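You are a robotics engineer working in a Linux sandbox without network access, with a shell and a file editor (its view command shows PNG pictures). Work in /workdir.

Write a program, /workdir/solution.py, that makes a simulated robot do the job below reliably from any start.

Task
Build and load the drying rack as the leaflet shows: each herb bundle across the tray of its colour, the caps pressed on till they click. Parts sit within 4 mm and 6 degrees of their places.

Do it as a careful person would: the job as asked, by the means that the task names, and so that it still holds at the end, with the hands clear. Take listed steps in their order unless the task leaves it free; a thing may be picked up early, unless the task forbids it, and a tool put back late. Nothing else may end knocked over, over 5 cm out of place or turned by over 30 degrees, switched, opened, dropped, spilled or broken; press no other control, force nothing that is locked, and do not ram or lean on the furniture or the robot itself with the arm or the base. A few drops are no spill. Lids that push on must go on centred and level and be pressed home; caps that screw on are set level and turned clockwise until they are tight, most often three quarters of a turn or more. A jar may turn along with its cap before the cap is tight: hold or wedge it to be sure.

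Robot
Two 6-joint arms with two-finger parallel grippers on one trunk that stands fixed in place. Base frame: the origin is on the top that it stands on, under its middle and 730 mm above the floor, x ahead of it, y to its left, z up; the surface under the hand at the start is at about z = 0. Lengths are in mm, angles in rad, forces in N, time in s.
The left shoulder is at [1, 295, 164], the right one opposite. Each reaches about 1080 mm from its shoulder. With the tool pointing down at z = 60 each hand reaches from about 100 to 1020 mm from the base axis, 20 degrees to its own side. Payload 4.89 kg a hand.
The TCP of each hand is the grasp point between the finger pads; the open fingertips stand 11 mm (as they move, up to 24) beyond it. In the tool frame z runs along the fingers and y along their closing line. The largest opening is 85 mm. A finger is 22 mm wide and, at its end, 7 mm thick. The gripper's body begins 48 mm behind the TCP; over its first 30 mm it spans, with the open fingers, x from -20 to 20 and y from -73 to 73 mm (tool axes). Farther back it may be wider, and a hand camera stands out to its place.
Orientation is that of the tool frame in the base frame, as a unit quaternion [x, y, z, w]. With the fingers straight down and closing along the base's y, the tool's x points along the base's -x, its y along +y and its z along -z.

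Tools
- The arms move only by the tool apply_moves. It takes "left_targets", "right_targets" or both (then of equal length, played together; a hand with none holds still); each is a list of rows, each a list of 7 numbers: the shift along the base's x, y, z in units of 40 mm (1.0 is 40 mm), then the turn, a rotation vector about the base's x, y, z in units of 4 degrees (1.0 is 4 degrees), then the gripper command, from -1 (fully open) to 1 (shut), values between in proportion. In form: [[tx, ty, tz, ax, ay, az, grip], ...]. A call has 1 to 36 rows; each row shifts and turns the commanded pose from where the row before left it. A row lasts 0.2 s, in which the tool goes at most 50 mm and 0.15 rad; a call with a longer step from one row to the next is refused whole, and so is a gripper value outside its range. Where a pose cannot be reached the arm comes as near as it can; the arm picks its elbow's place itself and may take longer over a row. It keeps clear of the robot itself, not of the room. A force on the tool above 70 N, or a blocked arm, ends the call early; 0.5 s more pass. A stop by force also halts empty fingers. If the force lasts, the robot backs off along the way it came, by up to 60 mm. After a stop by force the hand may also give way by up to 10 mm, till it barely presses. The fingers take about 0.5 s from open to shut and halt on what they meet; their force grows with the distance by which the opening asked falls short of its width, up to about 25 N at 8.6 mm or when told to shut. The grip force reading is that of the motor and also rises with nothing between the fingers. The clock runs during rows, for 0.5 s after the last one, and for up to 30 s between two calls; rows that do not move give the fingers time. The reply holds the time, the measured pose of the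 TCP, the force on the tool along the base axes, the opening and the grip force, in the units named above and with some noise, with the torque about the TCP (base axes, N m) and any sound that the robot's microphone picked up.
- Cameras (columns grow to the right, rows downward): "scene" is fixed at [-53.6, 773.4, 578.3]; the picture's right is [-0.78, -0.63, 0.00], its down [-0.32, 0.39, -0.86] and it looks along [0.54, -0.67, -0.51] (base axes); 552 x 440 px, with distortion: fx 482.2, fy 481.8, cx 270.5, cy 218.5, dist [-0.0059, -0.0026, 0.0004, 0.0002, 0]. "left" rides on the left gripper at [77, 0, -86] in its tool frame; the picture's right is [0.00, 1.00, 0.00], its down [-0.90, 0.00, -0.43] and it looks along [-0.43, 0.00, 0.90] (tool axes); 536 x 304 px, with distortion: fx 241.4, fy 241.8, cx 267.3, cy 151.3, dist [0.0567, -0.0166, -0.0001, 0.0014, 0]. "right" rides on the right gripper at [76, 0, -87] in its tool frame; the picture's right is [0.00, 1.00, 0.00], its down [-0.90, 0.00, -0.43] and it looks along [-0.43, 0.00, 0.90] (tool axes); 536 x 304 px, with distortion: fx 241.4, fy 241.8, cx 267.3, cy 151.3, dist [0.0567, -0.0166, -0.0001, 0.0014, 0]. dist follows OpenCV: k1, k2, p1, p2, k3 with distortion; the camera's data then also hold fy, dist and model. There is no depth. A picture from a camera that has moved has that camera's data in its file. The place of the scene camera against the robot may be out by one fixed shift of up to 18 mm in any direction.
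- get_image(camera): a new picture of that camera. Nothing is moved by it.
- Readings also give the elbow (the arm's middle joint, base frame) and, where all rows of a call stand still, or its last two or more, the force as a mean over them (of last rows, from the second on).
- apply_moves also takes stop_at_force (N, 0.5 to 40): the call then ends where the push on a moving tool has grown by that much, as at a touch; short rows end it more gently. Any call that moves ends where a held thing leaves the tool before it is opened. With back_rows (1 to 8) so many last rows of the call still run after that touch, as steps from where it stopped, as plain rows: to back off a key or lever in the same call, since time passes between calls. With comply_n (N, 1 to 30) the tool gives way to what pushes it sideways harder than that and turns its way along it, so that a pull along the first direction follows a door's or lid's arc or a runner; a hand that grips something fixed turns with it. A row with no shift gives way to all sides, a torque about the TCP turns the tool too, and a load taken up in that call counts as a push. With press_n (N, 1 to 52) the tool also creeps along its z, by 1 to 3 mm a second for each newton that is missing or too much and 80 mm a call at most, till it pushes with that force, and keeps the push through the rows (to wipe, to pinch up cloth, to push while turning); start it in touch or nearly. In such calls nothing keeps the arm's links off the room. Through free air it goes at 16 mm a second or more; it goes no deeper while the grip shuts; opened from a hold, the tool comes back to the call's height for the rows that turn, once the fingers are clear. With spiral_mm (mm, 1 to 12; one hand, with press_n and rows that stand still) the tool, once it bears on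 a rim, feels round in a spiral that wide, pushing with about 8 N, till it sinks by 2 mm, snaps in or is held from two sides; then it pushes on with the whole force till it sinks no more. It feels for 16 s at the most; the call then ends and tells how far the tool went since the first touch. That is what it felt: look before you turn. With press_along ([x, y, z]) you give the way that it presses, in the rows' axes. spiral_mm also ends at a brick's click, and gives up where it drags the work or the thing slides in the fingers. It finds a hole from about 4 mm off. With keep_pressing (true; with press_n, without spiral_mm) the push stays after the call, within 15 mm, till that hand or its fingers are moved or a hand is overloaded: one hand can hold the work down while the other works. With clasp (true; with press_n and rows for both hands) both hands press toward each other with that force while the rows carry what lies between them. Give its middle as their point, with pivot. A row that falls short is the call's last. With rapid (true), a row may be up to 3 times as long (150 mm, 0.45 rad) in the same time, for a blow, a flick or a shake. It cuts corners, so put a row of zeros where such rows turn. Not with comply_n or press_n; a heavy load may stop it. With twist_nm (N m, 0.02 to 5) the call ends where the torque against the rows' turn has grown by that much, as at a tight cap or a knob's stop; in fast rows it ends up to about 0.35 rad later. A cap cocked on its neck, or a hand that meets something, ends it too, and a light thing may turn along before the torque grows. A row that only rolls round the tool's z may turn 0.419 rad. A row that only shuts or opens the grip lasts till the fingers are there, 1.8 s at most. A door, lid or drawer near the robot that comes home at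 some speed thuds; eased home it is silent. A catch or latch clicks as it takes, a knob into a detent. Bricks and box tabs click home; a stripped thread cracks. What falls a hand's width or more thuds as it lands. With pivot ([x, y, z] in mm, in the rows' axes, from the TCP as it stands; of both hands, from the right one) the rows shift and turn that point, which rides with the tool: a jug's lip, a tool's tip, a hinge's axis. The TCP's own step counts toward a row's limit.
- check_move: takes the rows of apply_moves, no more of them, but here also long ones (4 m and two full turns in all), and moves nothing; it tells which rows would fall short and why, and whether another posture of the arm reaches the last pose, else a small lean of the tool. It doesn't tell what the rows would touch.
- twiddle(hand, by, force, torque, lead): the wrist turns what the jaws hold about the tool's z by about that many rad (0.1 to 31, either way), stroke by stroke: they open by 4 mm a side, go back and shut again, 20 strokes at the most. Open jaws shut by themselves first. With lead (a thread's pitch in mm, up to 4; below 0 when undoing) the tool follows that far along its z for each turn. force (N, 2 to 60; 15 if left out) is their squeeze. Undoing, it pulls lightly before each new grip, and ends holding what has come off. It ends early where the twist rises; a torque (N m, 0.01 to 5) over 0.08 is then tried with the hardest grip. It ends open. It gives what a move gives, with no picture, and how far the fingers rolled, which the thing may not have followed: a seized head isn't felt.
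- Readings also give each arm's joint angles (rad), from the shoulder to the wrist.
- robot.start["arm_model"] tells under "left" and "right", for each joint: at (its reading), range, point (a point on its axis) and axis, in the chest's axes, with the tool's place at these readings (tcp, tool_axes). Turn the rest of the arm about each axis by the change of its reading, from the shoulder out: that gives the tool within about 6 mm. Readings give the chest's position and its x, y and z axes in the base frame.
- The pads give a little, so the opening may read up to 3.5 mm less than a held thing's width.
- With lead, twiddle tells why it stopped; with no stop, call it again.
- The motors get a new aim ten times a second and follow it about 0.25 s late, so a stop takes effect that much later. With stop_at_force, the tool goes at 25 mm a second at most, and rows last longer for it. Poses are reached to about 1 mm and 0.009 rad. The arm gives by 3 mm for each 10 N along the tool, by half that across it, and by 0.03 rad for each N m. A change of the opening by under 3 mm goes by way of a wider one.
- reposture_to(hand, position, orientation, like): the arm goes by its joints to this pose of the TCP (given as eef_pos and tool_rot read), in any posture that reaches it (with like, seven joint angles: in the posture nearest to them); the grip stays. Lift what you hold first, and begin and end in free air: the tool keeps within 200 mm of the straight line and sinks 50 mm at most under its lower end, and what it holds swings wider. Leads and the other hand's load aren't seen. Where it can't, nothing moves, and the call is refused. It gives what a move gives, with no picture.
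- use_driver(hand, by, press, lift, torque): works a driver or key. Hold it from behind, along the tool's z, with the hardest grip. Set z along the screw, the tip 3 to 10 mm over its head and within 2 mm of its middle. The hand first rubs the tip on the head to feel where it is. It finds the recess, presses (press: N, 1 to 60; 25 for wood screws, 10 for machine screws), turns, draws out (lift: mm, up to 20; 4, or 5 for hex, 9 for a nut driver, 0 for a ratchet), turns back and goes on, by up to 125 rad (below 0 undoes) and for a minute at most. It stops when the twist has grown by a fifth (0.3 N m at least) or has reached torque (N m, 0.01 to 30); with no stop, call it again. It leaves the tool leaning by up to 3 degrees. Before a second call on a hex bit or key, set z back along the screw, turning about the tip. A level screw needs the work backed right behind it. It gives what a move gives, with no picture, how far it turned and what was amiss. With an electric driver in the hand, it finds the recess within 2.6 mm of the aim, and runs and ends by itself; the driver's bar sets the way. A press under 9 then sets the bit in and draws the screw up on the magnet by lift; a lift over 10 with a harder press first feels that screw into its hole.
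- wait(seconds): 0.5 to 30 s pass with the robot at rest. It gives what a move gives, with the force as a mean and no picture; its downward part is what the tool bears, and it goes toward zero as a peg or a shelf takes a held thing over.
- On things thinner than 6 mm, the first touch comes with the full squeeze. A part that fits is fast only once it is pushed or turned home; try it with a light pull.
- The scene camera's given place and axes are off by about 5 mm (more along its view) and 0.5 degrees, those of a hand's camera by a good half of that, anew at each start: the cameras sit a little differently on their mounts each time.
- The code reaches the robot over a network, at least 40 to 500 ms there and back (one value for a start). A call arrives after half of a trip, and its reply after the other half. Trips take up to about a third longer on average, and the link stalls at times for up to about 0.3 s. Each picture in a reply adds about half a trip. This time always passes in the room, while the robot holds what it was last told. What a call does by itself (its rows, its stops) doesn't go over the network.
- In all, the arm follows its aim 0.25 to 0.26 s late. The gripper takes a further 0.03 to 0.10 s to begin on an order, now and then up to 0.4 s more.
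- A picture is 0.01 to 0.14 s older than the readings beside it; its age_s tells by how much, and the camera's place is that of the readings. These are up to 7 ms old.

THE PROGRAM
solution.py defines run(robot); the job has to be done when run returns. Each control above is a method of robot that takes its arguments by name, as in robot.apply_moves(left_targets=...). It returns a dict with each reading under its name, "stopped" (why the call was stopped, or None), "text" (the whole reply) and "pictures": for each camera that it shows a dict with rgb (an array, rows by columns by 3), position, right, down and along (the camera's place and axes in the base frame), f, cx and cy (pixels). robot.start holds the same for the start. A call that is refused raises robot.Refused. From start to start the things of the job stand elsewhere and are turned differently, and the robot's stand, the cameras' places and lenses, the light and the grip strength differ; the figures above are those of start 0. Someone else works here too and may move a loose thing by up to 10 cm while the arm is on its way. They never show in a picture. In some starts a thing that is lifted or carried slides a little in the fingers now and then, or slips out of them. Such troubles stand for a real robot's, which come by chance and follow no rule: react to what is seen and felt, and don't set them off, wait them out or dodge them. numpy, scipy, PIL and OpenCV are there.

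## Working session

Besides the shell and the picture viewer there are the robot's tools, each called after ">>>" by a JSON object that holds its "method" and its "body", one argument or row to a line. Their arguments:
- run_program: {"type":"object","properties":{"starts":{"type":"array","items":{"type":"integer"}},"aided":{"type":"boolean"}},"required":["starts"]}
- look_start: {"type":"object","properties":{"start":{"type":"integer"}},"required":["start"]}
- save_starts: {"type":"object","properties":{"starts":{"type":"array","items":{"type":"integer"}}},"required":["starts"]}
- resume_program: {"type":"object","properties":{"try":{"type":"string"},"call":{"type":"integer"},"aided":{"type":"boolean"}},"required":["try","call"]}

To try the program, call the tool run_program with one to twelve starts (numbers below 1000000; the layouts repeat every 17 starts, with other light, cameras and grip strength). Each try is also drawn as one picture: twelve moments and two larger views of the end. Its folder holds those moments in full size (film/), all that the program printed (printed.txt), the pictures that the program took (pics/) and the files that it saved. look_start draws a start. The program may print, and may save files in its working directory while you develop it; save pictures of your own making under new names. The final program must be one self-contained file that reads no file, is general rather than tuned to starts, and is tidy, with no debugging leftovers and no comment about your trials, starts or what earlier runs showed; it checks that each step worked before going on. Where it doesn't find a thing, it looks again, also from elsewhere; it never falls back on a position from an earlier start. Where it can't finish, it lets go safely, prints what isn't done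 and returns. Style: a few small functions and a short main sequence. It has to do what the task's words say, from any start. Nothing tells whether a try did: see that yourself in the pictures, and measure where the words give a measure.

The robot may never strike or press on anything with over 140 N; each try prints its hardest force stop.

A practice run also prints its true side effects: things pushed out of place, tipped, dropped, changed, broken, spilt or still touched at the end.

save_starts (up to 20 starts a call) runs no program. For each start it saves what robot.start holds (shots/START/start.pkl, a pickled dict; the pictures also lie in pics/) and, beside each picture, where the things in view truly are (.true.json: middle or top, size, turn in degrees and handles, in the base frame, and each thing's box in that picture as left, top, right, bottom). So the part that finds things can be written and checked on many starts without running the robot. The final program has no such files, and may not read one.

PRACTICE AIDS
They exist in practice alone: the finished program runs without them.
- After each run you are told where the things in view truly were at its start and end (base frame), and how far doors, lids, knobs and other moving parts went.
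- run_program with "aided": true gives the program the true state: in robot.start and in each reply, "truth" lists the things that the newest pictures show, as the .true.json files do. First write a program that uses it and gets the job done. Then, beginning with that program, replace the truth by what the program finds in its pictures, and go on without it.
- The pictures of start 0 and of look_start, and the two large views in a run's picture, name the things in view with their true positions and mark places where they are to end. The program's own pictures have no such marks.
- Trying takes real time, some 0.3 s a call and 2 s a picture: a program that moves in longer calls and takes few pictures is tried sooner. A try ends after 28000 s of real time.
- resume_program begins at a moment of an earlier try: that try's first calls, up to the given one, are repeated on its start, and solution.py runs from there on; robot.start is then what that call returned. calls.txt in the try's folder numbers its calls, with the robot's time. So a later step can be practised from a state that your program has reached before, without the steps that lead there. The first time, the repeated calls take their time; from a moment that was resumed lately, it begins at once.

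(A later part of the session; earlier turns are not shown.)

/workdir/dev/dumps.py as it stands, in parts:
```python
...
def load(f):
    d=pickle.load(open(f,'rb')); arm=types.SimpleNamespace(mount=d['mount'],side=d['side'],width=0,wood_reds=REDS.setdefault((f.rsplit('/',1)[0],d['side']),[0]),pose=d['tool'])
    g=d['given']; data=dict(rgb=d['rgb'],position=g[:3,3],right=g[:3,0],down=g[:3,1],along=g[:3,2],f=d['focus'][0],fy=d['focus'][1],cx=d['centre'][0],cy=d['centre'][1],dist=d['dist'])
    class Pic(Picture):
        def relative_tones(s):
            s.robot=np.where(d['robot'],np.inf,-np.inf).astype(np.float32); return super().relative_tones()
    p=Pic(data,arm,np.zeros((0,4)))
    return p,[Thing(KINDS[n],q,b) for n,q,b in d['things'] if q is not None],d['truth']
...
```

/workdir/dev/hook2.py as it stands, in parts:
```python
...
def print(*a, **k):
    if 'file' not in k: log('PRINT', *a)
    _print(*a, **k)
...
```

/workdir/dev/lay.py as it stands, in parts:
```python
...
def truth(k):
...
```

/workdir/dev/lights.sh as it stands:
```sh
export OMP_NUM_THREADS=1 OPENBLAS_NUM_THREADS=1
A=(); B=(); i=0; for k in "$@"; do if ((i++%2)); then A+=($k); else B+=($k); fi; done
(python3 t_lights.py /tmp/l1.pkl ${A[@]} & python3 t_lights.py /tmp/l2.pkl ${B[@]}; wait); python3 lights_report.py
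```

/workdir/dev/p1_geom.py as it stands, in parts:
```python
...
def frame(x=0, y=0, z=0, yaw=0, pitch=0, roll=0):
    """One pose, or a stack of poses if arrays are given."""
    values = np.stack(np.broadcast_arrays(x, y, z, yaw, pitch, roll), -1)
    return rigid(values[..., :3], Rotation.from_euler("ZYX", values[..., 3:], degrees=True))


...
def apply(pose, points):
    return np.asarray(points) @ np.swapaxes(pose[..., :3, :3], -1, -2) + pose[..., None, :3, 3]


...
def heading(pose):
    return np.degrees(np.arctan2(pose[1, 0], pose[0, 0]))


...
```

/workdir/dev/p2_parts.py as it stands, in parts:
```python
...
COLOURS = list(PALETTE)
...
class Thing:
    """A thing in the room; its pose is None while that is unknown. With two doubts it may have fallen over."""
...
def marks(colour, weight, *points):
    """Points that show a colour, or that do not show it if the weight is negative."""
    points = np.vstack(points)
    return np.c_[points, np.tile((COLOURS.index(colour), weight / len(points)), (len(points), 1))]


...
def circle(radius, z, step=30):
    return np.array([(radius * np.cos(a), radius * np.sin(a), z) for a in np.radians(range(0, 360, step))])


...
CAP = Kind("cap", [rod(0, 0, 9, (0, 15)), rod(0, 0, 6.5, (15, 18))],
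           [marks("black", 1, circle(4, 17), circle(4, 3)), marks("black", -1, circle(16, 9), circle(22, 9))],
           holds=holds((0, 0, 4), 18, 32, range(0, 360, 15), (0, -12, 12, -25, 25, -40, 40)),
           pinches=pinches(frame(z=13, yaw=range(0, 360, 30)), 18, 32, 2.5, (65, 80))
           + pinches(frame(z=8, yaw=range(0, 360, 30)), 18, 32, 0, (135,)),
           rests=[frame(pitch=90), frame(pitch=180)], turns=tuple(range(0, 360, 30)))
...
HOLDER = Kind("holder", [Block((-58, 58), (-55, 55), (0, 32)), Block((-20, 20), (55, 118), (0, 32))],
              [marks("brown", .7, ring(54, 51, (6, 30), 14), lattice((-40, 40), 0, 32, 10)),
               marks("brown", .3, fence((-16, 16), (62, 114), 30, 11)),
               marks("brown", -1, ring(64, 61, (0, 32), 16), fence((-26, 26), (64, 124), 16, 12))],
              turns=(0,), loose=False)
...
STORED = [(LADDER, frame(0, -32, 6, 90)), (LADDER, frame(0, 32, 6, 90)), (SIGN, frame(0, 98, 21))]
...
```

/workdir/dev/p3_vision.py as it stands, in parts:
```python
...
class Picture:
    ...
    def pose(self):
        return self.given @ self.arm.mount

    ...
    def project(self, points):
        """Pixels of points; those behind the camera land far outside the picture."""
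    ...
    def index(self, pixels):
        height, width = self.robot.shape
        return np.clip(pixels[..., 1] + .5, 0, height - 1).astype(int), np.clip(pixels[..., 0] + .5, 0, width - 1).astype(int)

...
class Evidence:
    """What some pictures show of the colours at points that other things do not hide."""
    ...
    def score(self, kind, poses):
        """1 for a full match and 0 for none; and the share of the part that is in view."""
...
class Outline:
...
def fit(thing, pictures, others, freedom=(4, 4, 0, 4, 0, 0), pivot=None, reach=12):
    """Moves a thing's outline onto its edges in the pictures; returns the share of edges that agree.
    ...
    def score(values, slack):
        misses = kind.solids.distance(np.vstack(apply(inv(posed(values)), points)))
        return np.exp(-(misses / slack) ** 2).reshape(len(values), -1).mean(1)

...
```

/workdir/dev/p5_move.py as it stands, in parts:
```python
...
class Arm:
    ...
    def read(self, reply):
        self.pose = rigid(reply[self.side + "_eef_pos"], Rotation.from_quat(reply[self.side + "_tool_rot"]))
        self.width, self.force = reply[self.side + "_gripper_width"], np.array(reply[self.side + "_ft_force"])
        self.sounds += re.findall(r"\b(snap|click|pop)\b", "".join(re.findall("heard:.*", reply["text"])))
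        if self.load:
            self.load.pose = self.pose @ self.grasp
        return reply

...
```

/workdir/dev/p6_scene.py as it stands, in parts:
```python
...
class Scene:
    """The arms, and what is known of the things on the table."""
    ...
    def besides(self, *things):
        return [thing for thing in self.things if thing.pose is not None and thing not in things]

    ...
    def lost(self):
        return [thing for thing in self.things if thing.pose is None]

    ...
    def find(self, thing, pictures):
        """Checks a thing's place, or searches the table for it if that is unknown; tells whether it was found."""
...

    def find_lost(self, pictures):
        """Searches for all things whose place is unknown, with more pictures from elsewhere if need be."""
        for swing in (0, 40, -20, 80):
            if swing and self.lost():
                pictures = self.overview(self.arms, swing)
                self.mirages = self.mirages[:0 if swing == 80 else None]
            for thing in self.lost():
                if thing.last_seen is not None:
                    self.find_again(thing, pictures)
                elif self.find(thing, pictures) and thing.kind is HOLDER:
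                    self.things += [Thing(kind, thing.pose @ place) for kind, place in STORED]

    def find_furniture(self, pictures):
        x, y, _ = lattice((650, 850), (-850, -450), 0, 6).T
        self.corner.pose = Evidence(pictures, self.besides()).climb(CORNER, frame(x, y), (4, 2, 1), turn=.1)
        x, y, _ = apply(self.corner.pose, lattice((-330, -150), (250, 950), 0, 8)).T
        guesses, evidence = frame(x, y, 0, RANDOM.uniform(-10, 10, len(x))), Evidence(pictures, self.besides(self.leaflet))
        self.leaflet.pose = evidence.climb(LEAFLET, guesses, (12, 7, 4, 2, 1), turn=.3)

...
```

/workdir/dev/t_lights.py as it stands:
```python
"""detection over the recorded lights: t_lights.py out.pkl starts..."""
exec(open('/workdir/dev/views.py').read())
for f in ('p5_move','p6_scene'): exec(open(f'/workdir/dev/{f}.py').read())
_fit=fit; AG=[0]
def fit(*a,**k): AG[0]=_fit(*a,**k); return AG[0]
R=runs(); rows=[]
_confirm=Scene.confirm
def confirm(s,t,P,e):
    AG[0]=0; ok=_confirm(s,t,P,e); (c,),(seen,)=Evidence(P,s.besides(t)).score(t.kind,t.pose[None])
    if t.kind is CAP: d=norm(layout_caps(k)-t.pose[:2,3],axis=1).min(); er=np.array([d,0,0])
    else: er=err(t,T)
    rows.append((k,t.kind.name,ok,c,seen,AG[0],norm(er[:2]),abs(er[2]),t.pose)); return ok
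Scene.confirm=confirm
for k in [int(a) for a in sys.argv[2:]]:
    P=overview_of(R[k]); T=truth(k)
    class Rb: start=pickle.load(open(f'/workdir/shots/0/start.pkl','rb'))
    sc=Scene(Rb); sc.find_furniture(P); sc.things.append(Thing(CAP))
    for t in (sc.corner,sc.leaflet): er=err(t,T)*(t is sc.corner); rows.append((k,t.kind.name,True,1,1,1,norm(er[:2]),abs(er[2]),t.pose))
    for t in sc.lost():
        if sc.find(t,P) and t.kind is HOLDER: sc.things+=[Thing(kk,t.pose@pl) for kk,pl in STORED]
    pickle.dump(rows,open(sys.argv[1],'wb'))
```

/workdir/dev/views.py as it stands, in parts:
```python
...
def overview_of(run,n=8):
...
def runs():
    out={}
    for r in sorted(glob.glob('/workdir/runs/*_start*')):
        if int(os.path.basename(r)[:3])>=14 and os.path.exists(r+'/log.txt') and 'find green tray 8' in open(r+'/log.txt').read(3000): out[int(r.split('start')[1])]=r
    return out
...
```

```bash
cd /workdir/dev; cat > t_holder.py <<'E'
exec(open('/workdir/dev/views.py').read())
for f in ('p5_move','p6_scene'): exec(open(f'/workdir/dev/{f}.py').read())
R=runs()
k=int(sys.argv[1]); P=overview_of(R[k]); T=truth(k)
class Rb: start=pickle.load(open(f'/workdir/shots/0/start.pkl','rb'))
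sc=Scene(Rb); sc.find_furniture(P)
for t in sc.lost():
    if t.kind is CAP: continue
    ok=sc.find(t,P)
    if t.kind is HOLDER: break
h=t; print(h.pose[:3,3],heading(h.pose),err(h,T))
others=sc.besides(h); ev=Evidence(P,others)
for yaw in (0,90,180,270):
    t=Thing(HOLDER,h.pose@frame(yaw=yaw)); e=fit(t,P,others,reach=5)
    parts=[Thing(kk,t.pose@pl) for kk,pl in STORED]
    es=[fit(p,P,others+[t]+[q for q in parts if q is not p],(1,1,0,1,0,0),reach=5) for p in parts]
    print(yaw,heading(t.pose).round(),ev.score(HOLDER,t.pose[None]),e,es)
ims=[]
for p in P:
    im=p.rgb.copy(); b=np.uint8(p.shares[...,COLOURS.index('brown')]*255)
    c=p.project(h.pose[:3,3][None])[0]
    if 0<c[0]<536 and -20<c[1]<320:
        for q in p.project(apply(h.pose,HOLDER.marks[:,:3])): cv2.circle(im,tuple(map(int,q)),1,(0,0,255),-1)
        ims.append(np.hstack([p.rgb,im,np.dstack([b]*3)]))
cv2.imwrite('/tmp/h.png',np.vstack(ims)[...,::-1])
E
export OMP_NUM_THREADS=1 OPENBLAS_NUM_THREADS=1; python3 t_holder.py 908
```

```text
[438.8 205.    0. ] -179.4552717475156 [   0.8   -0.  -179.5]
0 -180.0 (array([0.7]), array([0.7])) 0.3808625604890621 [np.float64(0.6400308507969668), np.float64(0.5660883143691442), np.float64(0.3629705527915439)]
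90 -90.0 (array([0.3]), array([0.7])) 0.3684186459439845 [np.float64(0.32213570693816646), np.float64(0.28596040121421756), np.float64(0.35830003804215327)]
180 0.0 (array([0.7]), array([0.9])) 0.4291897043905737 [np.float64(0.567717670414551), np.float64(0.6408279556680991), np.float64(0.7939083284453026)]
270 90.0 (array([0.1]), array([0.9])) 0.2958699597157541 [np.float64(0.2648782893794929), np.float64(0.32744730431445784), np.float64(0.13793920867918427)]
```

View /tmp/h.png

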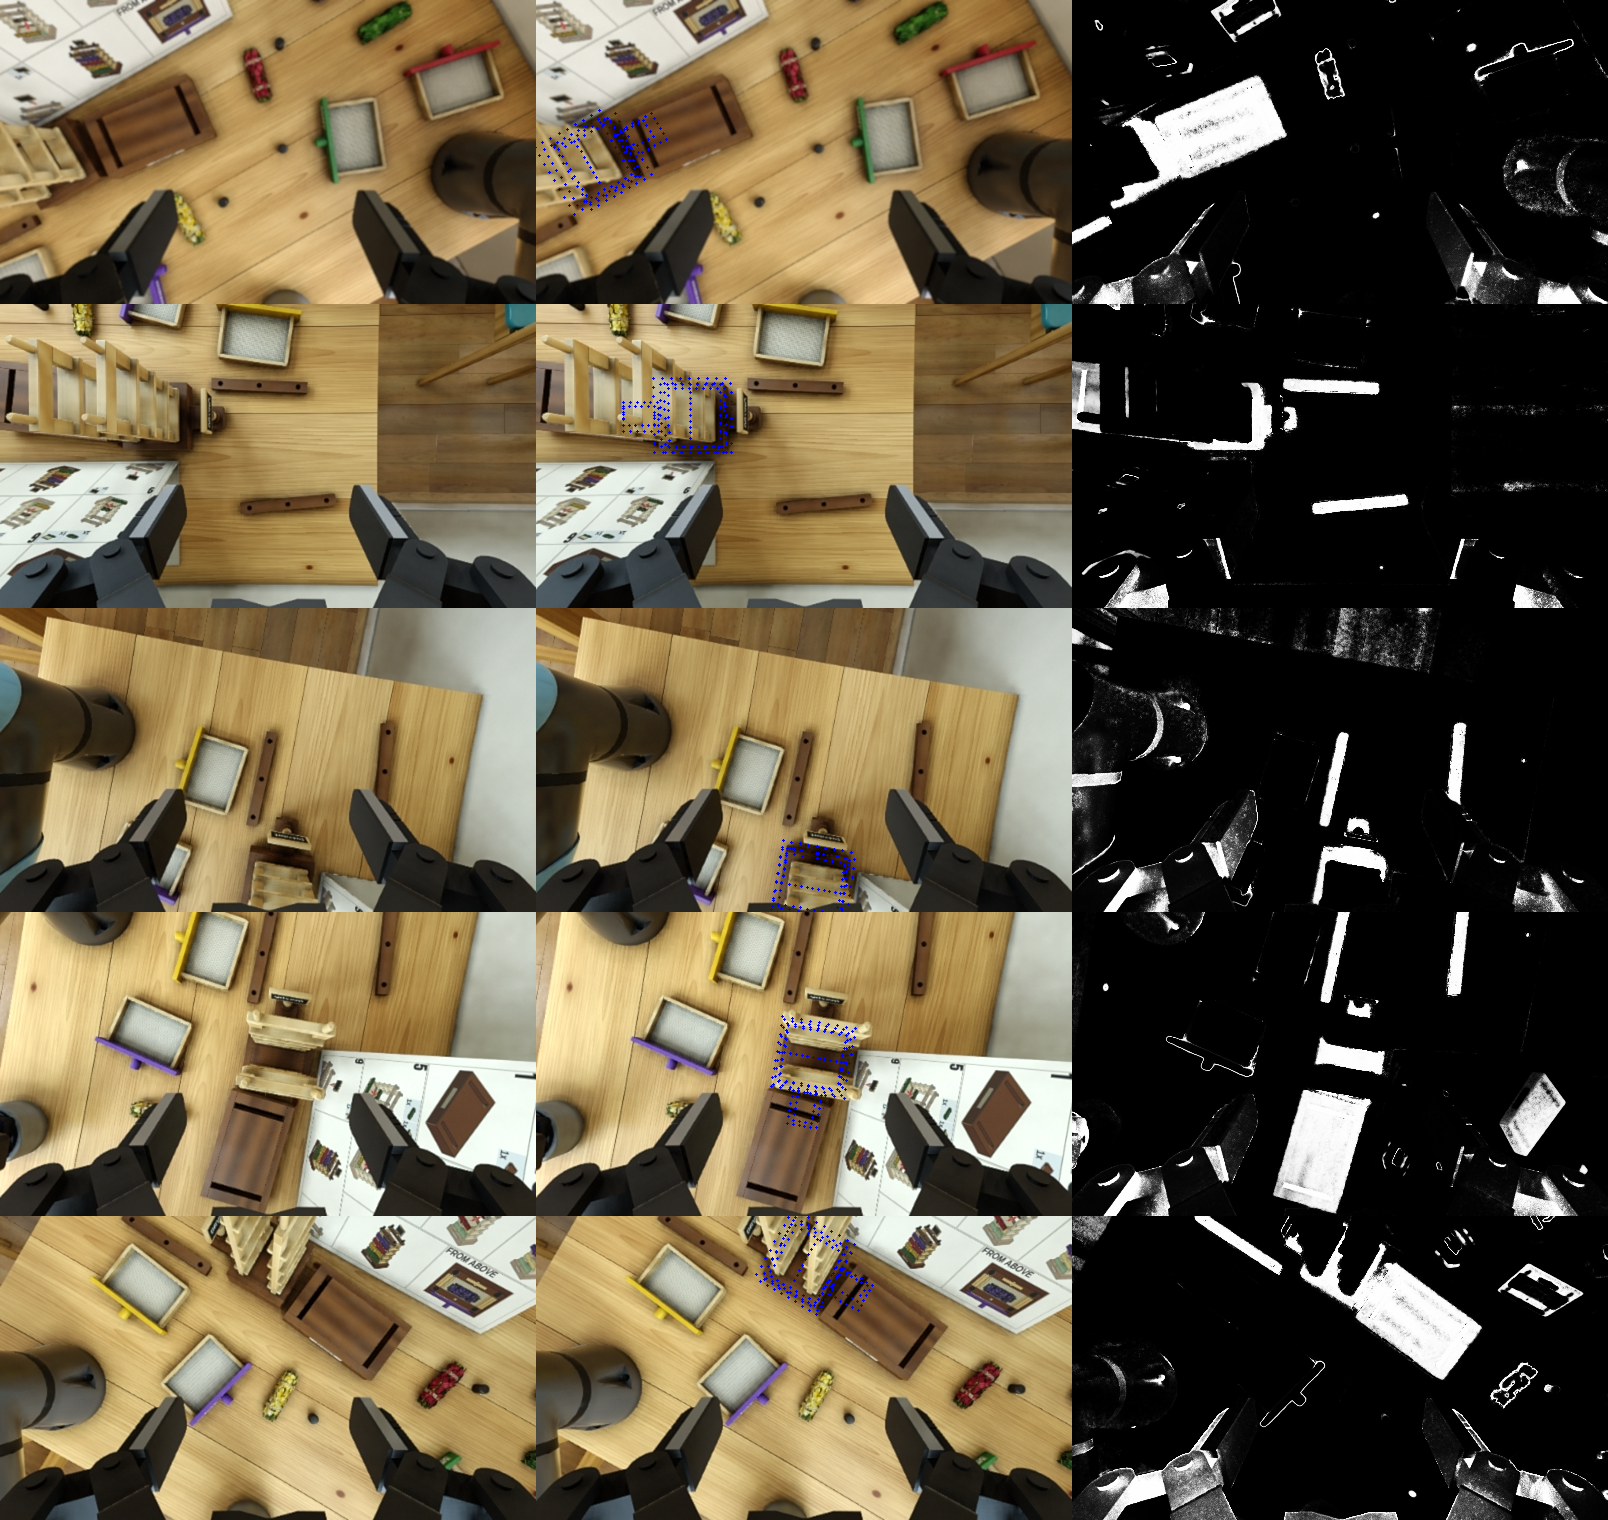

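```bash
cd /workdir/dev; cat > t_holder2.py <<'E'
exec(open('/workdir/dev/views.py').read())
for f in ('p5_move','p6_scene'): exec(open(f'/workdir/dev/{f}.py').read())
R=runs()
for k in map(int,sys.argv[1:]):
    P=overview_of(R[k]); T=truth(k)
    class Rb: start=pickle.load(open(f'/workdir/shots/0/start.pkl','rb'))
    sc=Scene(Rb); sc.find_furniture(P)
    sc.find(sc.foot,P)
    h=[t for t in sc.things if t.kind is HOLDER][0]; sc.find(h,P)
    base=h.pose if abs(heading(h.pose))<45 else h.pose@frame(yaw=180)
    others=sc.besides(h); ev=Evidence(P,others); out=[]
    for yaw in (0,180,90,270):
        pose=base@frame(yaw=yaw); (c,),(s,)=ev.score(HOLDER,pose[None])
        parts=[Thing(kk,pose@pl) for kk,pl in STORED]
        e=fit(parts[2],P,others+[Thing(HOLDER,pose)]+parts[:2],(1,1,0,1,0,0),reach=5)
        out.append(f"{c:.2f} {s:.2f} {e:.2f}")
    print(k,k%17,round(heading(h.pose)),' | '.join(out),flush=True)
E
export OMP_NUM_THREADS=1 OPENBLAS_NUM_THREADS=1; nproc; K=($(cat K.txt) 900 901 902 903 904 905 906 907 908 909 910 911); n=${#K[@]}; (python3 t_holder2.py ${K[@]:0:27} > /tmp/h1.txt & python3 t_holder2.py ${K[@]:27} > /tmp/h2.txt; wait); cat /tmp/h1.txt /tmp/h2.txt
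```

```text
1
0 0 -1 0.83 0.90 0.68 | 0.59 0.80 0.24 | 0.38 0.91 0.10 | 0.45 0.82 0.33
1 1 0 0.77 0.88 0.76 | 0.53 0.90 0.15 | 0.33 0.92 0.13 | 0.37 0.83 0.38
2 2 0 0.70 0.90 0.72 | 0.52 0.76 0.18 | 0.29 0.90 0.14 | 0.42 0.75 0.27
3 3 0 0.85 0.90 0.80 | 0.57 0.88 0.13 | 0.50 0.90 0.19 | 0.55 0.80 0.37
4 4 0 0.76 0.90 0.94 | 0.58 0.76 0.27 | 0.44 0.90 0.27 | 0.51 0.80 0.44
5 5 0 0.82 0.89 0.79 | 0.61 0.83 0.23 | 0.40 0.92 0.15 | 0.44 0.81 0.34
6 6 0 0.75 0.88 0.71 | 0.55 0.81 0.26 | 0.36 0.92 0.12 | 0.41 0.79 0.27
7 7 0 0.71 0.90 0.83 | 0.64 0.69 0.41 | 0.37 0.90 0.23 | 0.48 0.75 0.36
8 8 0 0.87 0.90 0.55 | 0.67 0.76 0.19 | 0.47 0.90 0.27 | 0.52 0.80 0.31
9 9 0 0.72 0.89 0.64 | 0.63 0.72 0.23 | 0.32 0.92 0.15 | 0.41 0.72 0.14
10 10 0 0.80 0.90 0.74 | 0.49 0.88 0.12 | 0.45 0.90 0.22 | 0.49 0.84 0.36
11 11 0 0.72 0.88 0.78 | 0.45 0.89 0.26 | 0.31 0.91 0.24 | 0.44 0.73 0.13
12 12 0 0.81 0.90 0.73 | 0.70 0.73 0.25 | 0.46 0.90 0.22 | 0.52 0.78 0.46
13 13 0 0.78 0.88 0.83 | 0.53 0.89 0.31 | 0.38 0.92 0.31 | 0.43 0.81 0.41
14 14 0 0.77 0.89 0.64 | 0.63 0.83 0.24 | 0.38 0.92 0.12 | 0.43 0.81 0.34
15 15 0 0.75 0.88 0.81 | 0.65 0.74 0.25 | 0.28 0.91 0.16 | 0.40 0.75 0.31
16 16 0 0.82 0.90 0.86 | 0.70 0.69 0.28 | 0.40 0.91 0.43 | 0.45 0.78 0.46
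17 0 -1 0.85 0.90 0.72 | 0.61 0.80 0.26 | 0.42 0.91 0.12 | 0.44 0.82 0.38
18 1 0 0.75 0.88 0.82 | 0.54 0.90 0.23 | 0.37 0.92 0.21 | 0.41 0.83 0.41
19 2 0 0.71 0.90 0.51 | 0.54 0.76 0.20 | 0.35 0.90 0.11 | 0.44 0.75 0.27
21 4 0 0.79 0.90 0.78 | 0.60 0.76 0.19 | 0.48 0.90 0.14 | 0.54 0.82 0.37
23 6 0 0.81 0.89 0.85 | 0.63 0.81 0.38 | 0.36 0.92 0.22 | 0.38 0.83 0.37
25 8 0 0.81 0.90 0.76 | 0.58 0.76 0.26 | 0.44 0.90 0.35 | 0.51 0.80 0.43
27 10 0 0.82 0.90 0.70 | 0.51 0.88 0.14 | 0.46 0.90 0.25 | 0.52 0.84 0.36
28 11 0 0.78 0.88 0.87 | 0.54 0.89 0.32 | 0.39 0.92 0.33 | 0.48 0.72 0.19
30 13 0 0.81 0.88 0.83 | 0.54 0.88 0.27 | 0.41 0.92 0.30 | 0.42 0.83 0.43
31 14 0 0.81 0.88 0.87 | 0.62 0.83 0.35 | 0.37 0.92 0.30 | 0.41 0.83 0.48
32 15 0 0.73 0.89 0.81 | 0.63 0.75 0.28 | 0.30 0.92 0.20 | 0.39 0.75 0.37
33 16 0 0.81 0.90 0.60 | 0.70 0.69 0.26 | 0.43 0.91 0.35 | 0.48 0.78 0.37
34 0 0 0.72 0.90 0.84 | 0.47 0.78 0.33 | 0.28 0.91 0.19 | 0.32 0.82 0.44
37 3 0 0.86 0.90 0.61 | 0.59 0.88 0.10 | 0.49 0.90 0.14 | 0.53 0.80 0.31
38 4 0 0.81 0.90 0.78 | 0.67 0.76 0.22 | 0.47 0.90 0.16 | 0.54 0.80 0.35
39 5 0 0.75 0.88 0.76 | 0.54 0.83 0.23 | 0.36 0.92 0.14 | 0.42 0.79 0.36
40 6 0 0.76 0.88 0.83 | 0.58 0.80 0.33 | 0.38 0.91 0.19 | 0.41 0.78 0.30
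41 7 0 0.69 0.90 0.79 | 0.70 0.69 0.34 | 0.38 0.90 0.17 | 0.46 0.75 0.31
43 9 -1 0.59 0.89 0.60 | 0.50 0.72 0.31 | 0.23 0.92 0.12 | 0.31 0.72 0.09
44 10 0 0.84 0.90 0.72 | 0.50 0.88 0.14 | 0.46 0.90 0.24 | 0.49 0.84 0.36
45 11 0 0.73 0.88 0.84 | 0.48 0.89 0.33 | 0.34 0.92 0.29 | 0.42 0.72 0.16
46 12 0 0.88 0.90 0.76 | 0.68 0.73 0.23 | 0.48 0.90 0.20 | 0.55 0.78 0.48
47 13 0 0.79 0.89 0.81 | 0.53 0.87 0.35 | 0.38 0.92 0.30 | 0.43 0.79 0.42
48 14 0 0.74 0.89 0.86 | 0.56 0.83 0.28 | 0.33 0.92 0.23 | 0.38 0.81 0.47
55 4 0 0.80 0.90 0.81 | 0.61 0.76 0.22 | 0.48 0.90 0.16 | 0.55 0.82 0.37
900 16 0 0.84 0.90 0.88 | 0.70 0.69 0.33 | 0.41 0.91 0.43 | 0.46 0.78 0.47
901 0 -1 0.82 0.90 0.63 | 0.60 0.78 0.24 | 0.39 0.91 0.10 | 0.44 0.80 0.34
902 1 0 0.80 0.88 0.81 | 0.53 0.90 0.19 | 0.35 0.92 0.16 | 0.39 0.83 0.38
903 2 0 0.86 0.90 0.85 | 0.65 0.76 0.25 | 0.48 0.90 0.25 | 0.58 0.75 0.31
904 3 0 0.84 0.90 0.74 | 0.52 0.88 0.13 | 0.47 0.90 0.19 | 0.54 0.80 0.37
905 4 0 0.87 0.90 0.72 | 0.69 0.76 0.18 | 0.48 0.90 0.13 | 0.54 0.80 0.31
906 5 0 0.79 0.89 0.82 | 0.58 0.83 0.25 | 0.38 0.92 0.20 | 0.41 0.81 0.42
907 6 0 0.77 0.88 0.83 | 0.57 0.80 0.32 | 0.40 0.91 0.20 | 0.42 0.80 0.34
908 7 -180 0.69 0.90 0.79 | 0.69 0.69 0.36 | 0.40 0.89 0.16 | 0.50 0.74 0.33
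909 8 0 0.85 0.90 0.75 | 0.69 0.76 0.30 | 0.48 0.90 0.33 | 0.54 0.82 0.36
910 9 0 0.61 0.89 0.87 | 0.48 0.72 0.27 | 0.21 0.92 0.23 | 0.28 0.72 0.16
911 10 0 0.85 0.90 0.52 | 0.58 0.88 0.08 | 0.47 0.90 0.12 | 0.50 0.84 0.28
```

```bash
cd /workdir/dev; python3 - <<'E'
s=open('p6_scene.py').read()
s=s.replace('''                elif self.find(thing, pictures) and thing.kind is HOLDER:
                    self.things += [Thing(kind, thing.pose @ place) for kind, place in STORED]
''','''                elif self.find(thing, pictures) and thing.kind is HOLDER:
                    self.find_stored(thing, pictures)
''')
s=s.replace('''    def find_lost(self, pictures):
''','''    def find_stored(self, holder, pictures):
        """Adds the parts that stand in the holder; the sign's outline tells best which way round that is."""
        def stored(pose):
            return [Thing(kind, pose @ place) for kind, place in STORED]

        def agreement(pose):
            *ladders, sign = stored(pose)
            return fit(sign, pictures, [Thing(HOLDER, pose), *ladders, *self.besides(holder)], (1, 1, 0, 1, 0, 0), reach=5)

        holder.pose = max(holder.pose @ frame(yaw=(0, 180)), key=agreement)
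        self.things += stored(holder.pose)

    def find_lost(self, pictures):
''')
open('p6_scene.py','w').write(s)
s=open('t_lights.py').read()
s=s.replace("sc.things+=[Thing(kk,t.pose@pl) for kk,pl in STORED]","sc.find_stored(t,P); print(k,'holder',round(heading(t.pose)))")
open('t_lights.py','w').write(s)
E
bash lights.sh 908 41; cat p7_hand.py
```

```text
41 holder 0
908 holder 1
corner of the room found 2/2 col [1. 1. 1.] seen 1.00 edges [1. 1. 1.] err 3.9 0.0 worst [ 41 908]
leaflet            found 2/2 col [1. 1. 1.] seen 1.00 edges [1. 1. 1.] err 0.0 0.0 worst [ 41 908]
green tray         found 2/2 col [0.79 0.8  0.81] seen 1.00 edges [0.22 0.22 0.23] err 2.5 0.8 worst [ 41 908]
yellow tray        found 2/2 col [0.71 0.71 0.75] seen 1.00 edges [0.25 0.26 0.28] err 1.1 0.6 worst [908  41]
red tray           found 2/2 col [0.79 0.79 0.79] seen 1.00 edges [0.23 0.24 0.25] err 1.4 0.5 worst [908  41]
purple tray        found 2/2 col [0.82 0.82 0.82] seen 1.00 edges [0.2  0.2  0.22] err 1.0 0.2 worst [ 41 908]
mint bundle        found 2/2 col [0.94 0.95 0.95] seen 1.00 edges [0. 0. 0.] err 4.9 0.7 worst [908  41]
chamomile bundle   found 2/2 col [0.86 0.86 0.86] seen 1.00 edges [0. 0. 0.] err 2.0 4.2 worst [ 41 908]
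rose bundle        found 2/2 col [0.67 0.67 0.69] seen 1.00 edges [0. 0. 0.] err 1.3 0.4 worst [908  41]
lavender bundle    found 2/2 col [0.73 0.73 0.73] seen 1.00 edges [0. 0. 0.] err 2.4 0.4 worst [908  41]
foot               found 2/2 col [0.68 0.68 0.69] seen 1.00 edges [0.62 0.62 0.63] err 0.5 0.2 worst [908  41]
top rail           found 4/4 col [0.94 0.95 0.96] seen 1.00 edges [0.75 0.75 0.77] err 0.9 0.5 worst [ 41 908 908]
holder             found 1/2 col [0.69 0.69 0.69] seen 0.90 edges [0.43 0.43 0.43] err 0.3 0.1 worst [41]
     ACCEPTED FALSE 908 [  0.69   0.69   0.38   0.82 179.46]
cap                found 8/8 col [0.73 0.74 0.77] seen 1.00 edges [0.69 0.69 0.75] err 1.3 0.0 worst [908 908  41]
     false: best by colour  [0.48 1.   0.21] [0.42 1.   0.18] [0.41 1.   0.24] [0.38 1.   0.19] [0.18 0.25 0.57]  by edges [0.08 0.29 0.57] [0.18 0.25 0.57] [0.15 0.25 0.55] [0.11 0.29 0.49]
# ---------------------------------------------------------------- planning

@dataclass
class Plan:
    """Which arm takes a part by which hold, from where, and the part's last poses on the way to its place."""
    arm: Arm
    hold: Hold
    start: np.ndarray
    way: np.ndarray


def from_above(pose):
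    return np.array([raised(pose, HOVER), pose])


def options(arms, kind, holds, starts, ways, things):
    """Plans for bringing a part from one of some starts along one of some ways, the most comfortable first."""
    space = cache(lambda arm, opening: Space(arm, opening, things))
    starts, ways = np.reshape(starts, (-1, 4, 4)), [way @ frame(yaw=turn) for way in ways for turn in kind.turns]
    ends = np.array([way[-1] for way in ways])

    def tightness(arm, hold, way):
        stops = [*way @ hold.pose, *approach(way[-1] @ hold.pose)[1::-1]]
        if space(arm, hold.opening).room(stops[-3]) < 1 or space(arm, 85).room(stops[-1]) < 1:
            return np.inf
        room = space(arm, hold.opening).room_along(stops)
        return 100 / (2 + min(room, 15)) - 100 / 17 if room >= 1 else np.inf

    def stretch(poses):
        return np.array([abs(norm(poses[:, :2, 3] - SHOULDER[:2] * (1, arm.sign), axis=1) - 400) / 40 for arm in arms])

    costs = (np.array([hold.cost for hold in holds])[:, None, None] - starts[:, :3, 0] @ ends[:, :3, 0].T
             + stretch(starts)[:, None, :, None] + stretch(ends)[:, None, None])
    taken, placed = set(), set()
    while costs.min(initial=np.inf) < np.inf:
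        arm, hold, start, way = np.unravel_index(costs.argmin(), costs.shape)
        if (arm, hold, start) not in taken and (len(starts) == 1 or (arm, hold, way) in placed):
            taken.add((arm, hold, start))
            costs[arm, hold, start] += tightness(arms[arm], holds[hold], from_above(starts[start]))
        elif (arm, hold, way) not in placed:
            placed.add((arm, hold, way))
            costs[arm, hold, :, way] += tightness(arms[arm], holds[hold], ways[way])
        else:
            costs[(arm, hold, start, way) if len(starts) == 1 else np.s_[:, :, start]] = np.inf
            yield Plan(arms[arm], holds[hold], starts[start], ways[way])


def passable(plan, kind, things):
    """Whether the arm has a way to a plan's start, across with the part, and back."""
    arm, tool = plan.arm, plan.hold.pose
    empty, loaded = Space(arm, 85, things), Space(arm, plan.hold.width, things, None, Thing(kind), inv(tool))
    legs = ((loaded, raised(plan.start, HOVER) @ tool, plan.way[0] @ tool),
            (empty, home(arm.sign), approach(plan.start @ tool)[0]), (empty, approach(plan.way[-1] @ tool)[0], home(arm.sign)))
    return all(next(space.routes(a, b, 120), None) for space, a, b in legs)


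def choose(scene, thing, ways, rough=False, ignored=()):
    """The best plan for a part as it lies, or None."""
    things = scene.besides(thing, *ignored)
    plans = islice(options(scene.arms, thing.kind, thing.holds(rough), [thing.pose], ways, things), 8)
    return next((plan for plan in plans if passable(plan, thing.kind, things)), None)


def reachable(scene, thing, things, rough=False):
    return any(options(scene.arms, thing.kind, thing.holds(rough), [thing.pose], [from_above(thing.pose)], things))


def off_base(kind, pose):
    """The shift that takes a part out from under the rim of the nearer arm's base."""
    ways = apply(pose, kind.hull)[:, :2] - SHOULDER[:2] * (1, np.sign(pose[1, 3]))
    return unit(ways.mean(0)) * max(110 - norm(ways, axis=1).min(), 0)


def free_spots(scene, thing, near, avoid=()):
    """Places on the table with room for a thing, the nearest to a point first; a fallen thing may stay lying."""
    (_, far), (right, left) = scene.table()
    x, y, yaw = RANDOM.uniform((150, right + 100, -180), (far - 100, left - 100, 180), (4000, 3)).T
    rests = RANDOM.choice(thing.kind.rests[:1 if thing.upright else None], 4000)
    solids = Solids([*scene.besides(thing), *avoid])
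    for pose in (frame(x, y, 0, yaw) @ rests)[np.argsort(np.hypot(x - near[0], y - near[1]))]:
        if solids.distance(apply(pose, thing.kind.hull)).min() > 20 and not off_base(thing.kind, pose).any():
            yield pose


# ---------------------------------------------------------------- handling

def withdraw(arm):
    """Opens the fingers just enough and takes them away from a part."""
    arm.load = None
    arm.grip(arm.hold.opening)
    above, back, _ = approach(arm.aim)
    arm.move(line(arm.aim, back, 20) + line(back, above, 20))


def close_on(arm, thing, hold):
    _, back, take = approach(thing.pose @ hold.pose)
    arm.hold = hold
    arm.grip(hold.opening)
    arm.settle(back)
    if not arm.touch(take, 5) or apart(arm.pose, take)[0] < 3:
        arm.settle(take)
        arm.grip(0)
        if abs(arm.width - hold.width) < 4:
            arm.load, arm.grasp, arm.origin = thing, inv(hold.pose), thing.pose
            return
    withdraw(arm)
    thing.doubts += 1
    raise Failed(f"the fingers did not get the {thing.kind.name}")


def grasp(scene, thing, plan):
    """Looks at a part from close by, closes the fingers on it, and looks whether they have it at the right spot.

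    A poor look does not count against a part that was missed before, only to be found again in the same place.
    """
    arm, sure = plan.arm, thing.last_seen is not None and norm(thing.middle - thing.last_seen) < 5
    arm.hold = plan.hold
    if scene.find(thing, [scene.view(arm, approach(thing.pose @ plan.hold.pose)[0])]) or sure:
        close_on(arm, thing, plan.hold)
        if sure or thing.kind in TRAYS.values() or not Evidence([scene.picture(arm)], scene.besides(thing)).shows_shift(thing):
            return
        withdraw(arm)
    if thing is not scene.foot:
        scene.forget(thing)
    raise Failed(f"the {thing.kind.name} is not where it was")


def carry(scene, thing, plan, pace=45):
    """Picks a part up and takes it to the start of its way."""
    grasp(scene, thing, plan)
    arm, aside = plan.arm, frame(*off_base(thing.kind, thing.pose))
    arm.origin, low = aside @ thing.pose, raised(arm.aim, 8)
    arm.move([low, *line(low, aside @ low, 8), *line(aside @ low, raised(aside @ arm.aim, HOVER), min(pace, 20))])
    scene.go(arm, plan.way[0] @ plan.hold.pose, pace)


def release(arm, pose):
    """Lets go of a part that has come to rest at a pose."""
    arm.load.pose = pose
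    withdraw(arm)


def measure_load(scene, arm, picture):
    """Finds how a part lies in the fingers, which let it slide between them only."""
    fit(arm.load, [picture], scene.besides(arm.load), (2.5, .3, 2.5, .2, 3, .2), arm.pose)
    arm.grasp = inv(arm.pose) @ arm.load.pose


def bring(arm, pose):
    arm.settle(pose @ inv(arm.grasp))


def push(arm, pose, force):
    """Takes a carried part gently towards a pose; tells whether it met something."""
    return arm.touch(pose @ inv(arm.grasp), force)


def lower(arm, goal):
    """Lowers a carried part until it rests; a firmer push levels one that hangs askew."""
    bring(arm, raised(goal, 30))
    for force in 3, 6, 10:
        push(arm, raised(goal, -2), force)
        if arm.load.pose[2, 3] < goal[2, 3] + 10:
            return
    raise Failed(f"something is under the {arm.load.kind.name}")


def shift(scene, thing, spots):
    """Moves a thing to an easy one among the first of some spots."""
    spots = islice(spots, 300)
    while ways := [from_above(spot) for spot in islice(spots, 6)]:
        if plan := choose(scene, thing, ways, rough=True):
            carry(scene, thing, plan)
            lower(plan.arm, plan.way[-1])
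            return release(plan.arm, plan.way[-1])
    raise Failed(f"the {thing.kind.name} cannot be moved aside")


def free_up(scene, thing):
    """Moves a loose neighbour away if that keeps the fingers from a part."""
    neighbours = sorted(scene.on_table(), key=lambda other: norm(other.middle - thing.middle))[:4]
    for other in neighbours:
        if choose(scene, thing, [from_above(thing.pose)], rough=True, ignored=[other]):
            if other is not thing:
                shift(scene, other, free_spots(scene, other, other.middle, [Thing(HOLDER, frame(*thing.middle[:2]))]))
            return
    scene.forget(thing)
    raise Failed(f"the {thing.kind.name} is out of reach")


def plan_for(scene, thing, ways, suits=lambda spot: True):
    """A plan for a part. If there is none as it lies, the part is first put on a suitable spot."""
    for _ in range(3):
        if suits(thing.pose) and (plan := choose(scene, thing, ways)):
            return plan
        if thing in scene.on_table():
            free_up(scene, thing)
            things, spots = scene.besides(thing), free_spots(scene, thing, (thing.middle + ways[0][0, :3, 3]) / 2)
            plans = options(scene.arms, thing.kind, thing.holds(), list(islice(spots, 500 // len(ways))), ways, things)
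            shift(scene, thing, (plan.start for plan in plans if suits(plan.start) and passable(plan, thing.kind, things)))
    thing.doubts += 1
    raise Failed(f"there is no way for the {thing.kind.name}")


def put_back(scene, arm):
    """Returns a part to where it was taken from, or else lowers it where it is."""
    thing = arm.load
    thing.doubts += 1
    try:
        for _ in range(2):
            scene.ease_up(arm)
        scene.go(arm, raised(arm.origin, HOVER) @ inv(arm.grasp), 14)
        lower(arm, arm.origin)
        release(arm, arm.origin)
    except Failed:
        if arm.load:
            arm.touch(raised(arm.aim, -apply(thing.pose, thing.kind.hull)[:, 2].min()), 3)
            thing.doubts += 1
            withdraw(arm)


def free_hands(scene):
    for arm in scene.arms:
        if arm.load:
            put_back(scene, arm)
        if arm.pose[2, 3] < 300:
            scene.ease_up(arm)
```

```bash
cd /workdir/dev; cat p8_job.py
```

```text
# ---------------------------------------------------------------- the foot

def tray_way(foot, colour):
    """A carried tray's way onto its ledges; it ends short, where the hand that carries it still clears the rack."""
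    return foot @ TRAY_SEATS[colour] @ frame(0, (-100, -14, -14), (10, 10, 0))


def pushing_room(arm, hold, foot, colour, things):
    """The room that an arm has to push a tray home from the end of its way."""
    stops = [*approach(tray_way(foot, colour)[-1] @ hold.pose), foot @ TRAY_SEATS[colour] @ frame(0, 2, 1) @ hold.pose]
    return Space(arm, hold.opening, things).room_along(stops)


def with_frame(scene, foot):
    """What will stand on the table when the trays go in, apart from the loose parts."""
    return ([thing for thing in scene.besides() if not thing.kind.loose or thing.kind is SIGN] + [Thing(FOOT, foot)]
            + [Thing(kind, foot @ seat) for kind in (LADDER, RAIL, CAP) for seat in SEATS[kind]])


def loadable(scene, foot, margin):
    """Whether every tray could be slid into a rack that stands there."""
    things, tray = with_frame(scene, foot), Thing(TRAYS["green"])

    def carries(arm, hold, way):
        return (Space(arm, hold.opening, things, None, tray, inv(hold.pose)).room(way[0] @ hold.pose) > margin
                and Space(arm, hold.opening, things).room_along(way @ hold.pose) > margin)

    return all(any(carries(arm, hold, tray_way(foot, colour)) for arm in scene.arms for hold in tray.kind.holds)
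               and any(pushing_room(arm, hold, foot, colour, things) > margin for arm in scene.arms for hold in PUSHING_HOLDS)
               for colour in HERBS)


def turning_plan(scene):
    """How to drag and turn the foot so that its front is free, and which loose parts lie in the way of that."""
    foot, choices = scene.foot, []
    for x, y, turn in RANDOM.uniform((-130, -130, -190), (70, 130, 190), (1200, 3)):
        way = np.array([foot.pose, *frame(x, y) @ foot.pose @ frame(yaw=np.linspace(0, turn, 13))])
        swept = np.vstack(apply(np.array([*line(*way[:2], 15), *way]), ring(95, 58, [9], 15)))
        in_way = [thing for thing in scene.besides(foot) if thing.distance(swept).min() < 7]
        if all(thing.kind.loose for thing in in_way):
            choices.append((100 * len(in_way) + np.hypot(x, y) + abs(turn) / 4, way, in_way))
    for _, way, in_way in sorted(choices, key=lambda choice: choice[0]):
        if loadable(scene, way[-1], 8) and (plan := choose(scene, foot, [way], ignored=in_way)):
            return plan, in_way
    raise Failed("there is no room to turn the foot")


def place_foot(scene):
    """The foot stays where it is, unless its front has no room for the trays."""
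    foot = scene.foot
    if not loadable(scene, foot.pose, 4):
        plan, in_way = turning_plan(scene)
        for thing in in_way:
            shift(scene, thing, free_spots(scene, thing, thing.middle, [Thing(FOOT, pose) for pose in plan.way]))
        grasp(scene, foot, plan)
        stops, plan.arm.load = [foot.pose, *plan.way[1:]], None
        try:
            plan.arm.move([pose @ plan.hold.pose for a, b in zip(stops, stops[1:]) for pose in line(a, b, 8, 3)])
        finally:
            end = plan.arm.pose @ plan.arm.grasp
            foot.pose = frame(*end[:2, 3], 0, heading(end))
            withdraw(plan.arm)
        if not scene.find(foot, [scene.view(plan.arm, plan.arm.aim)]):
            raise Failed("the foot is not where it should be")
    foot.built = True


def clear_round_rack(scene):
    """Moves parts that the finished rack would put out of reach, as far as the hands get at them now."""
    foot = scene.foot.pose
    rack = with_frame(scene, foot) + [Thing(TRAYS[colour], foot @ TRAY_SEATS[colour]) for colour in HERBS]
    for thing in scene.on_table():
        if not reachable(scene, thing, rack, True) and reachable(scene, thing, scene.besides(thing), True):
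            spots = free_spots(scene, thing, thing.middle, [Thing(FOOT, foot @ frame(y=y)) for y in (-90, 70)])
            shift(scene, thing, (spot for spot in spots if reachable(scene, Thing(thing.kind, spot), rack)))


# ---------------------------------------------------------------- ladders, rails, caps and the sign

def free_seats(scene, kind):
    taken = [thing.pose for thing in scene.built() if thing.kind is kind]
    return [seat for seat in scene.foot.pose @ SEATS[kind] if all(apart(seat, pose)[0] > 10 for pose in taken)]


def lay_flat(scene, rail):
    """A rail that has fallen on its side is leaned over so far that it tips flat when let go."""
    free_up(scene, rail)
    spots = (spot for spot in free_spots(scene, rail, rail.middle) if spot[2, 2] > .99)
    shift(scene, rail, (spot @ lean for spot in spots for lean in (np.eye(4), frame(z=7.7, roll=50))))
    rail.pose = frame(*rail.pose[:2, 3], 0, heading(rail.pose))


def thread(scene, arm, seat):
    """Feels for the opening under a carried part, round its seat in the foot's frame, and lowers the part into it."""
    part, depth = arm.load, DEPTHS[arm.load.kind]
    for count in range(36):
        if count % 6 == 0:
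            bring(arm, scene.foot.pose @ raised(seat, depth + 14))
            picture = scene.picture(arm)
            if not scene.measure_rack([picture]) and arm.pose[2, 2] < -.7:
                raise Failed("the rack is not where it was")
            measure_load(scene, arm, picture)
        radius = .5 * np.sqrt(count)
        goal = (scene.foot.pose @ frame(radius * np.cos(2.4 * count), radius * np.sin(2.4 * count)) @ seat
                @ frame(yaw=radius / 3 * np.sin(1.5 * count)))
        bring(arm, raised(goal, part.pose[2, 3] - seat[2, 3]))
        if not push(arm, raised(goal, -10), 3):
            break
        if part.pose[2, 3] < seat[2, 3] + depth / 2 + 1:
            return
        arm.lift(4)
    part.doubts += 1
    raise Failed(f"the {part.kind.name} does not go in")


def clicked(arm):
    return arm.sounds[-1:] in (["snap"], ["click"])


def press(arm, pose, forces):
    """Presses harder and harder, but not after a click."""
    for force in forces:
        if not clicked(arm):
            arm.touch(pose, force)


def press_home(scene, arm, part):
    """Presses on a mounted part with the shut fingertips, which also tells whether it is down on its seat."""
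    top = part.pose @ frame(z=TOPS[part.kind] + FINGERTIP, yaw=range(0, 360, 30)) @ DOWN
    arm, tool = max(product([arm, scene.other(arm)], top),
                    key=lambda choice: min(Space(choice[0], 0, scene.besides(part)).room_along(from_above(choice[1])), 5))
    arm.grip(0)
    scene.go(arm, raised(tool, HOVER))
    arm.settle(raised(tool, 25))
    arm.sounds.clear()
    press(arm, raised(tool, -7), (8, 14, 22) if part.kind is CAP else (6, 10))
    excess = arm.pose[2, 3] - tool[2, 3]
    arm.lift(HOVER)
    if abs(excess) > 3.5 and not clicked(arm):
        part.pose, part.built, part.doubts = raised(part.pose, excess), False, 2
        raise Failed(f"the {part.kind.name} is not on its seat")


def mount(scene, kind):
    """A part goes into or onto the next seat of its kind; a cap is pressed until it clicks."""
    if scene.built() == [scene.foot]:
        place_foot(scene)
    if not (seats := free_seats(scene, kind)):
        return
    part = scene.the(kind)
    if kind is RAIL and not part.upright:
        lay_flat(scene, part)
    plan = plan_for(scene, part, [from_above(seat) for seat in seats[:1 if part.upright else None]])
    arm, seat = plan.arm, inv(scene.foot.pose) @ plan.way[-1]
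    carry(scene, part, plan)
    arm.sounds.clear()
    thread(scene, arm, seat)
    press(arm, raised(arm.aim, -12), (6, 10) if kind is CAP else (6,))
    part.built, excess = True, part.pose[2, 3] - seat[2, 3]
    release(arm, scene.foot.pose @ seat)
    if not (clicked(arm) if kind is CAP else abs(excess) < 2):
        press_home(scene, arm, part)


# ---------------------------------------------------------------- bundles and trays

def look_at_rack(scene, arm, height):
    """Measures the rack from its front, and returns the pictures."""
    for each in arm, scene.other(arm):
        front = apply(scene.foot.pose, [(0, -45, height)])[0]
        pictures = scene.look_at(front, heading(scene.foot.pose) + 90, 230, (50, 35, 20), [each])
        if pictures and scene.measure_rack(pictures):
            return pictures
    raise Failed("the rack is not where it was")


def lay_bundle(scene, tray, bundle):
    """A bundle goes across its tray; the side wall, which it nudges, tells where the middle is."""
    plan = plan_for(scene, bundle, [from_above(tray.pose @ BUNDLE_SEAT)])
    arm, seat = plan.arm, inv(tray.pose) @ plan.way[-1]
    carry(scene, bundle, plan)
    if not scene.find(tray, [scene.picture(arm)]):
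        tray.doubts += 1
        raise Failed(f"the {tray.kind.name} is not where it was")
    lower(arm, tray.pose @ seat)
    clear = raised(tray.pose @ seat, max(bundle.pose[2, 3] - seat[2, 3], 0) + 2)
    bring(arm, clear)
    push(arm, clear @ frame(BUNDLE_PLAY + 5), 9)
    clear = clear @ frame((inv(clear) @ bundle.pose)[0, 3] - BUNDLE_PLAY)
    bring(arm, clear)
    push(arm, raised(clear, -2.5), 3)
    tray.pose = frame(*bundle.middle[:2], seat[2, 3], heading(bundle.pose)) @ inv(seat)
    release(arm, tray.pose @ seat)
    pictures = scene.look_at(bundle.middle, heading(arm.aim) + 180, 220, (0, 15), [arm]) or [scene.view(arm, arm.aim)]
    if not (scene.find(tray, pictures) and scene.find(bundle, pictures)):
        raise Failed(f"the {bundle.kind.name} is not seen in its tray")


def fill_tray(scene, colour):
    """Puts a tray within easy reach if need be and lays its bundle in; returns the plan for carrying the tray."""
    tray, bundle, ways = scene.the(TRAYS[colour]), scene.the(BUNDLES[colour]), [tray_way(scene.foot.pose, colour)]

    def fillable(pose):
        things = [*scene.besides(tray, bundle), Thing(tray.kind, pose)]
        flat = pose[2, 3] < 1 and pose[2, 2] > .9999
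        return flat and reachable(scene, Thing(bundle.kind, pose @ BUNDLE_SEAT), things)

    plan_for(scene, tray, ways, fillable)
    for slack in 1.7, 2.2, 3:
        lay_bundle(scene, tray, bundle)
        offset = inv(tray.pose @ BUNDLE_SEAT) @ bundle.pose
        if abs(offset[0, 3]) < 4 and abs(offset[1, 3]) < slack and abs(offset[1, 0]) < .08:
            return plan_for(scene, tray, ways)
    raise Failed(f"the {bundle.kind.name} does not lie true in its tray")


def slide_in(scene, colour, plan):
    """A filled tray goes by its knob onto its ledges."""
    tray, bundle, arm = scene.the(TRAYS[colour]), scene.the(BUNDLES[colour]), plan.arm
    look_at_rack(scene, arm, TRAY_SEATS[colour][2, 3])
    plan.way = tray_way(scene.foot.pose, colour)
    bundle.lose()
    carry(scene, tray, plan, 14)
    for aside in (0, 1.5, -1.5):
        outside, inside, short = tray_way(scene.foot.pose, colour) @ frame(aside)
        measure_load(scene, arm, scene.picture(arm))
        if apart(arm.grasp, inv(plan.hold.pose))[1] > 10:
            raise Failed(f"the {tray.kind.name} sags in the fingers")
        bring(arm, outside)
        if not push(arm, inside, 2) or apart(tray.pose, inside)[0] < 3:
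            push(arm, raised(short, -1), 3)
            bundle.pose = short @ BUNDLE_SEAT
            return release(arm, short)
        bring(arm, outside)
    raise Failed(f"the {tray.kind.name} caught on the rack")


def push_home(scene, tray, bundle, colour):
    """A tray on its ledges is pushed against its stop by a hand that leans away from the rack, and eased back."""
    foot, things = scene.foot.pose, scene.besides(tray, bundle)
    arms, seat = sorted(scene.arms, key=lambda arm: apart(arm.pose, tray.pose)[0]), foot @ TRAY_SEATS[colour]
    arm, hold = max(product(arms, PUSHING_HOLDS), key=lambda choice: min(pushing_room(*choice, foot, colour, things), 8))
    scene.go(arm, approach(tray.pose @ hold.pose)[0])
    close_on(arm, tray, hold)
    push(arm, seat @ frame(0, 5, 1.5), 5)
    bring(arm, seat @ frame(0, (inv(seat) @ tray.pose)[1, 3] - 3.3))
    bundle.pose = seat @ BUNDLE_SEAT
    release(arm, seat)
    return look_at_rack(scene, arm, seat[2, 3])


def load_tray(scene, colour):
    tray, bundle = scene.the(TRAYS[colour]), scene.the(BUNDLES[colour])
    if tray in scene.on_table():
        slide_in(scene, colour, fill_tray(scene, colour))
    for slack in 2, 2.5, 4:
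        pictures = push_home(scene, tray, bundle, colour)
        tray.pose = seat = scene.foot.pose @ TRAY_SEATS[colour]
        fit(tray, pictures, scene.besides(tray, bundle), (2, 2, 0, 1, 0, 0))
        if apart(tray.pose, seat)[0] < slack:
            tray.pose, tray.built, bundle.pose, bundle.built = seat, True, seat @ BUNDLE_SEAT, True
            return
    raise Failed(f"the {tray.kind.name} is not home")


# ---------------------------------------------------------------- the job

def persist(scene, step, *arguments):
    """Does a step; after trouble the hands are freed, the table is surveyed and other holds are preferred."""
    for attempt in range(8):
        try:
            if attempt and scene.foot.pose is not None:
                free_hands(scene)
                scene.survey_again()
            return step(scene, *arguments)
        except (Failed, scene.robot.Refused) as trouble:
            if attempt == 7:
                raise Failed(trouble) from trouble
            print(f"Trying again: {trouble}")
            for hold in filter(None, (arm.hold for arm in scene.arms)):
                hold.cost += 5


def build(scene):
    persist(scene, Scene.survey)
    persist(scene, place_foot)
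    for kind in LADDER, RAIL, CAP:
        persist(scene, clear_round_rack)
        for _ in SEATS[kind]:
            persist(scene, mount, kind)
    for colour in HERBS:
        persist(scene, load_tray, colour)
    persist(scene, mount, SIGN)


def run(robot):
    scene = Scene(robot)
    try:
        build(scene)
        print("The rack is built and loaded.")
    except Failed as trouble:
        missing = [thing.kind.name for thing in scene.things if thing.kind.loose and not thing.built]
        print(f"Not finished, because {trouble}. Not in place: {', '.join(missing)}.")
    with suppress(Failed, robot.Refused):
        free_hands(scene)
        for arm in scene.arms:
            scene.park(arm)
```

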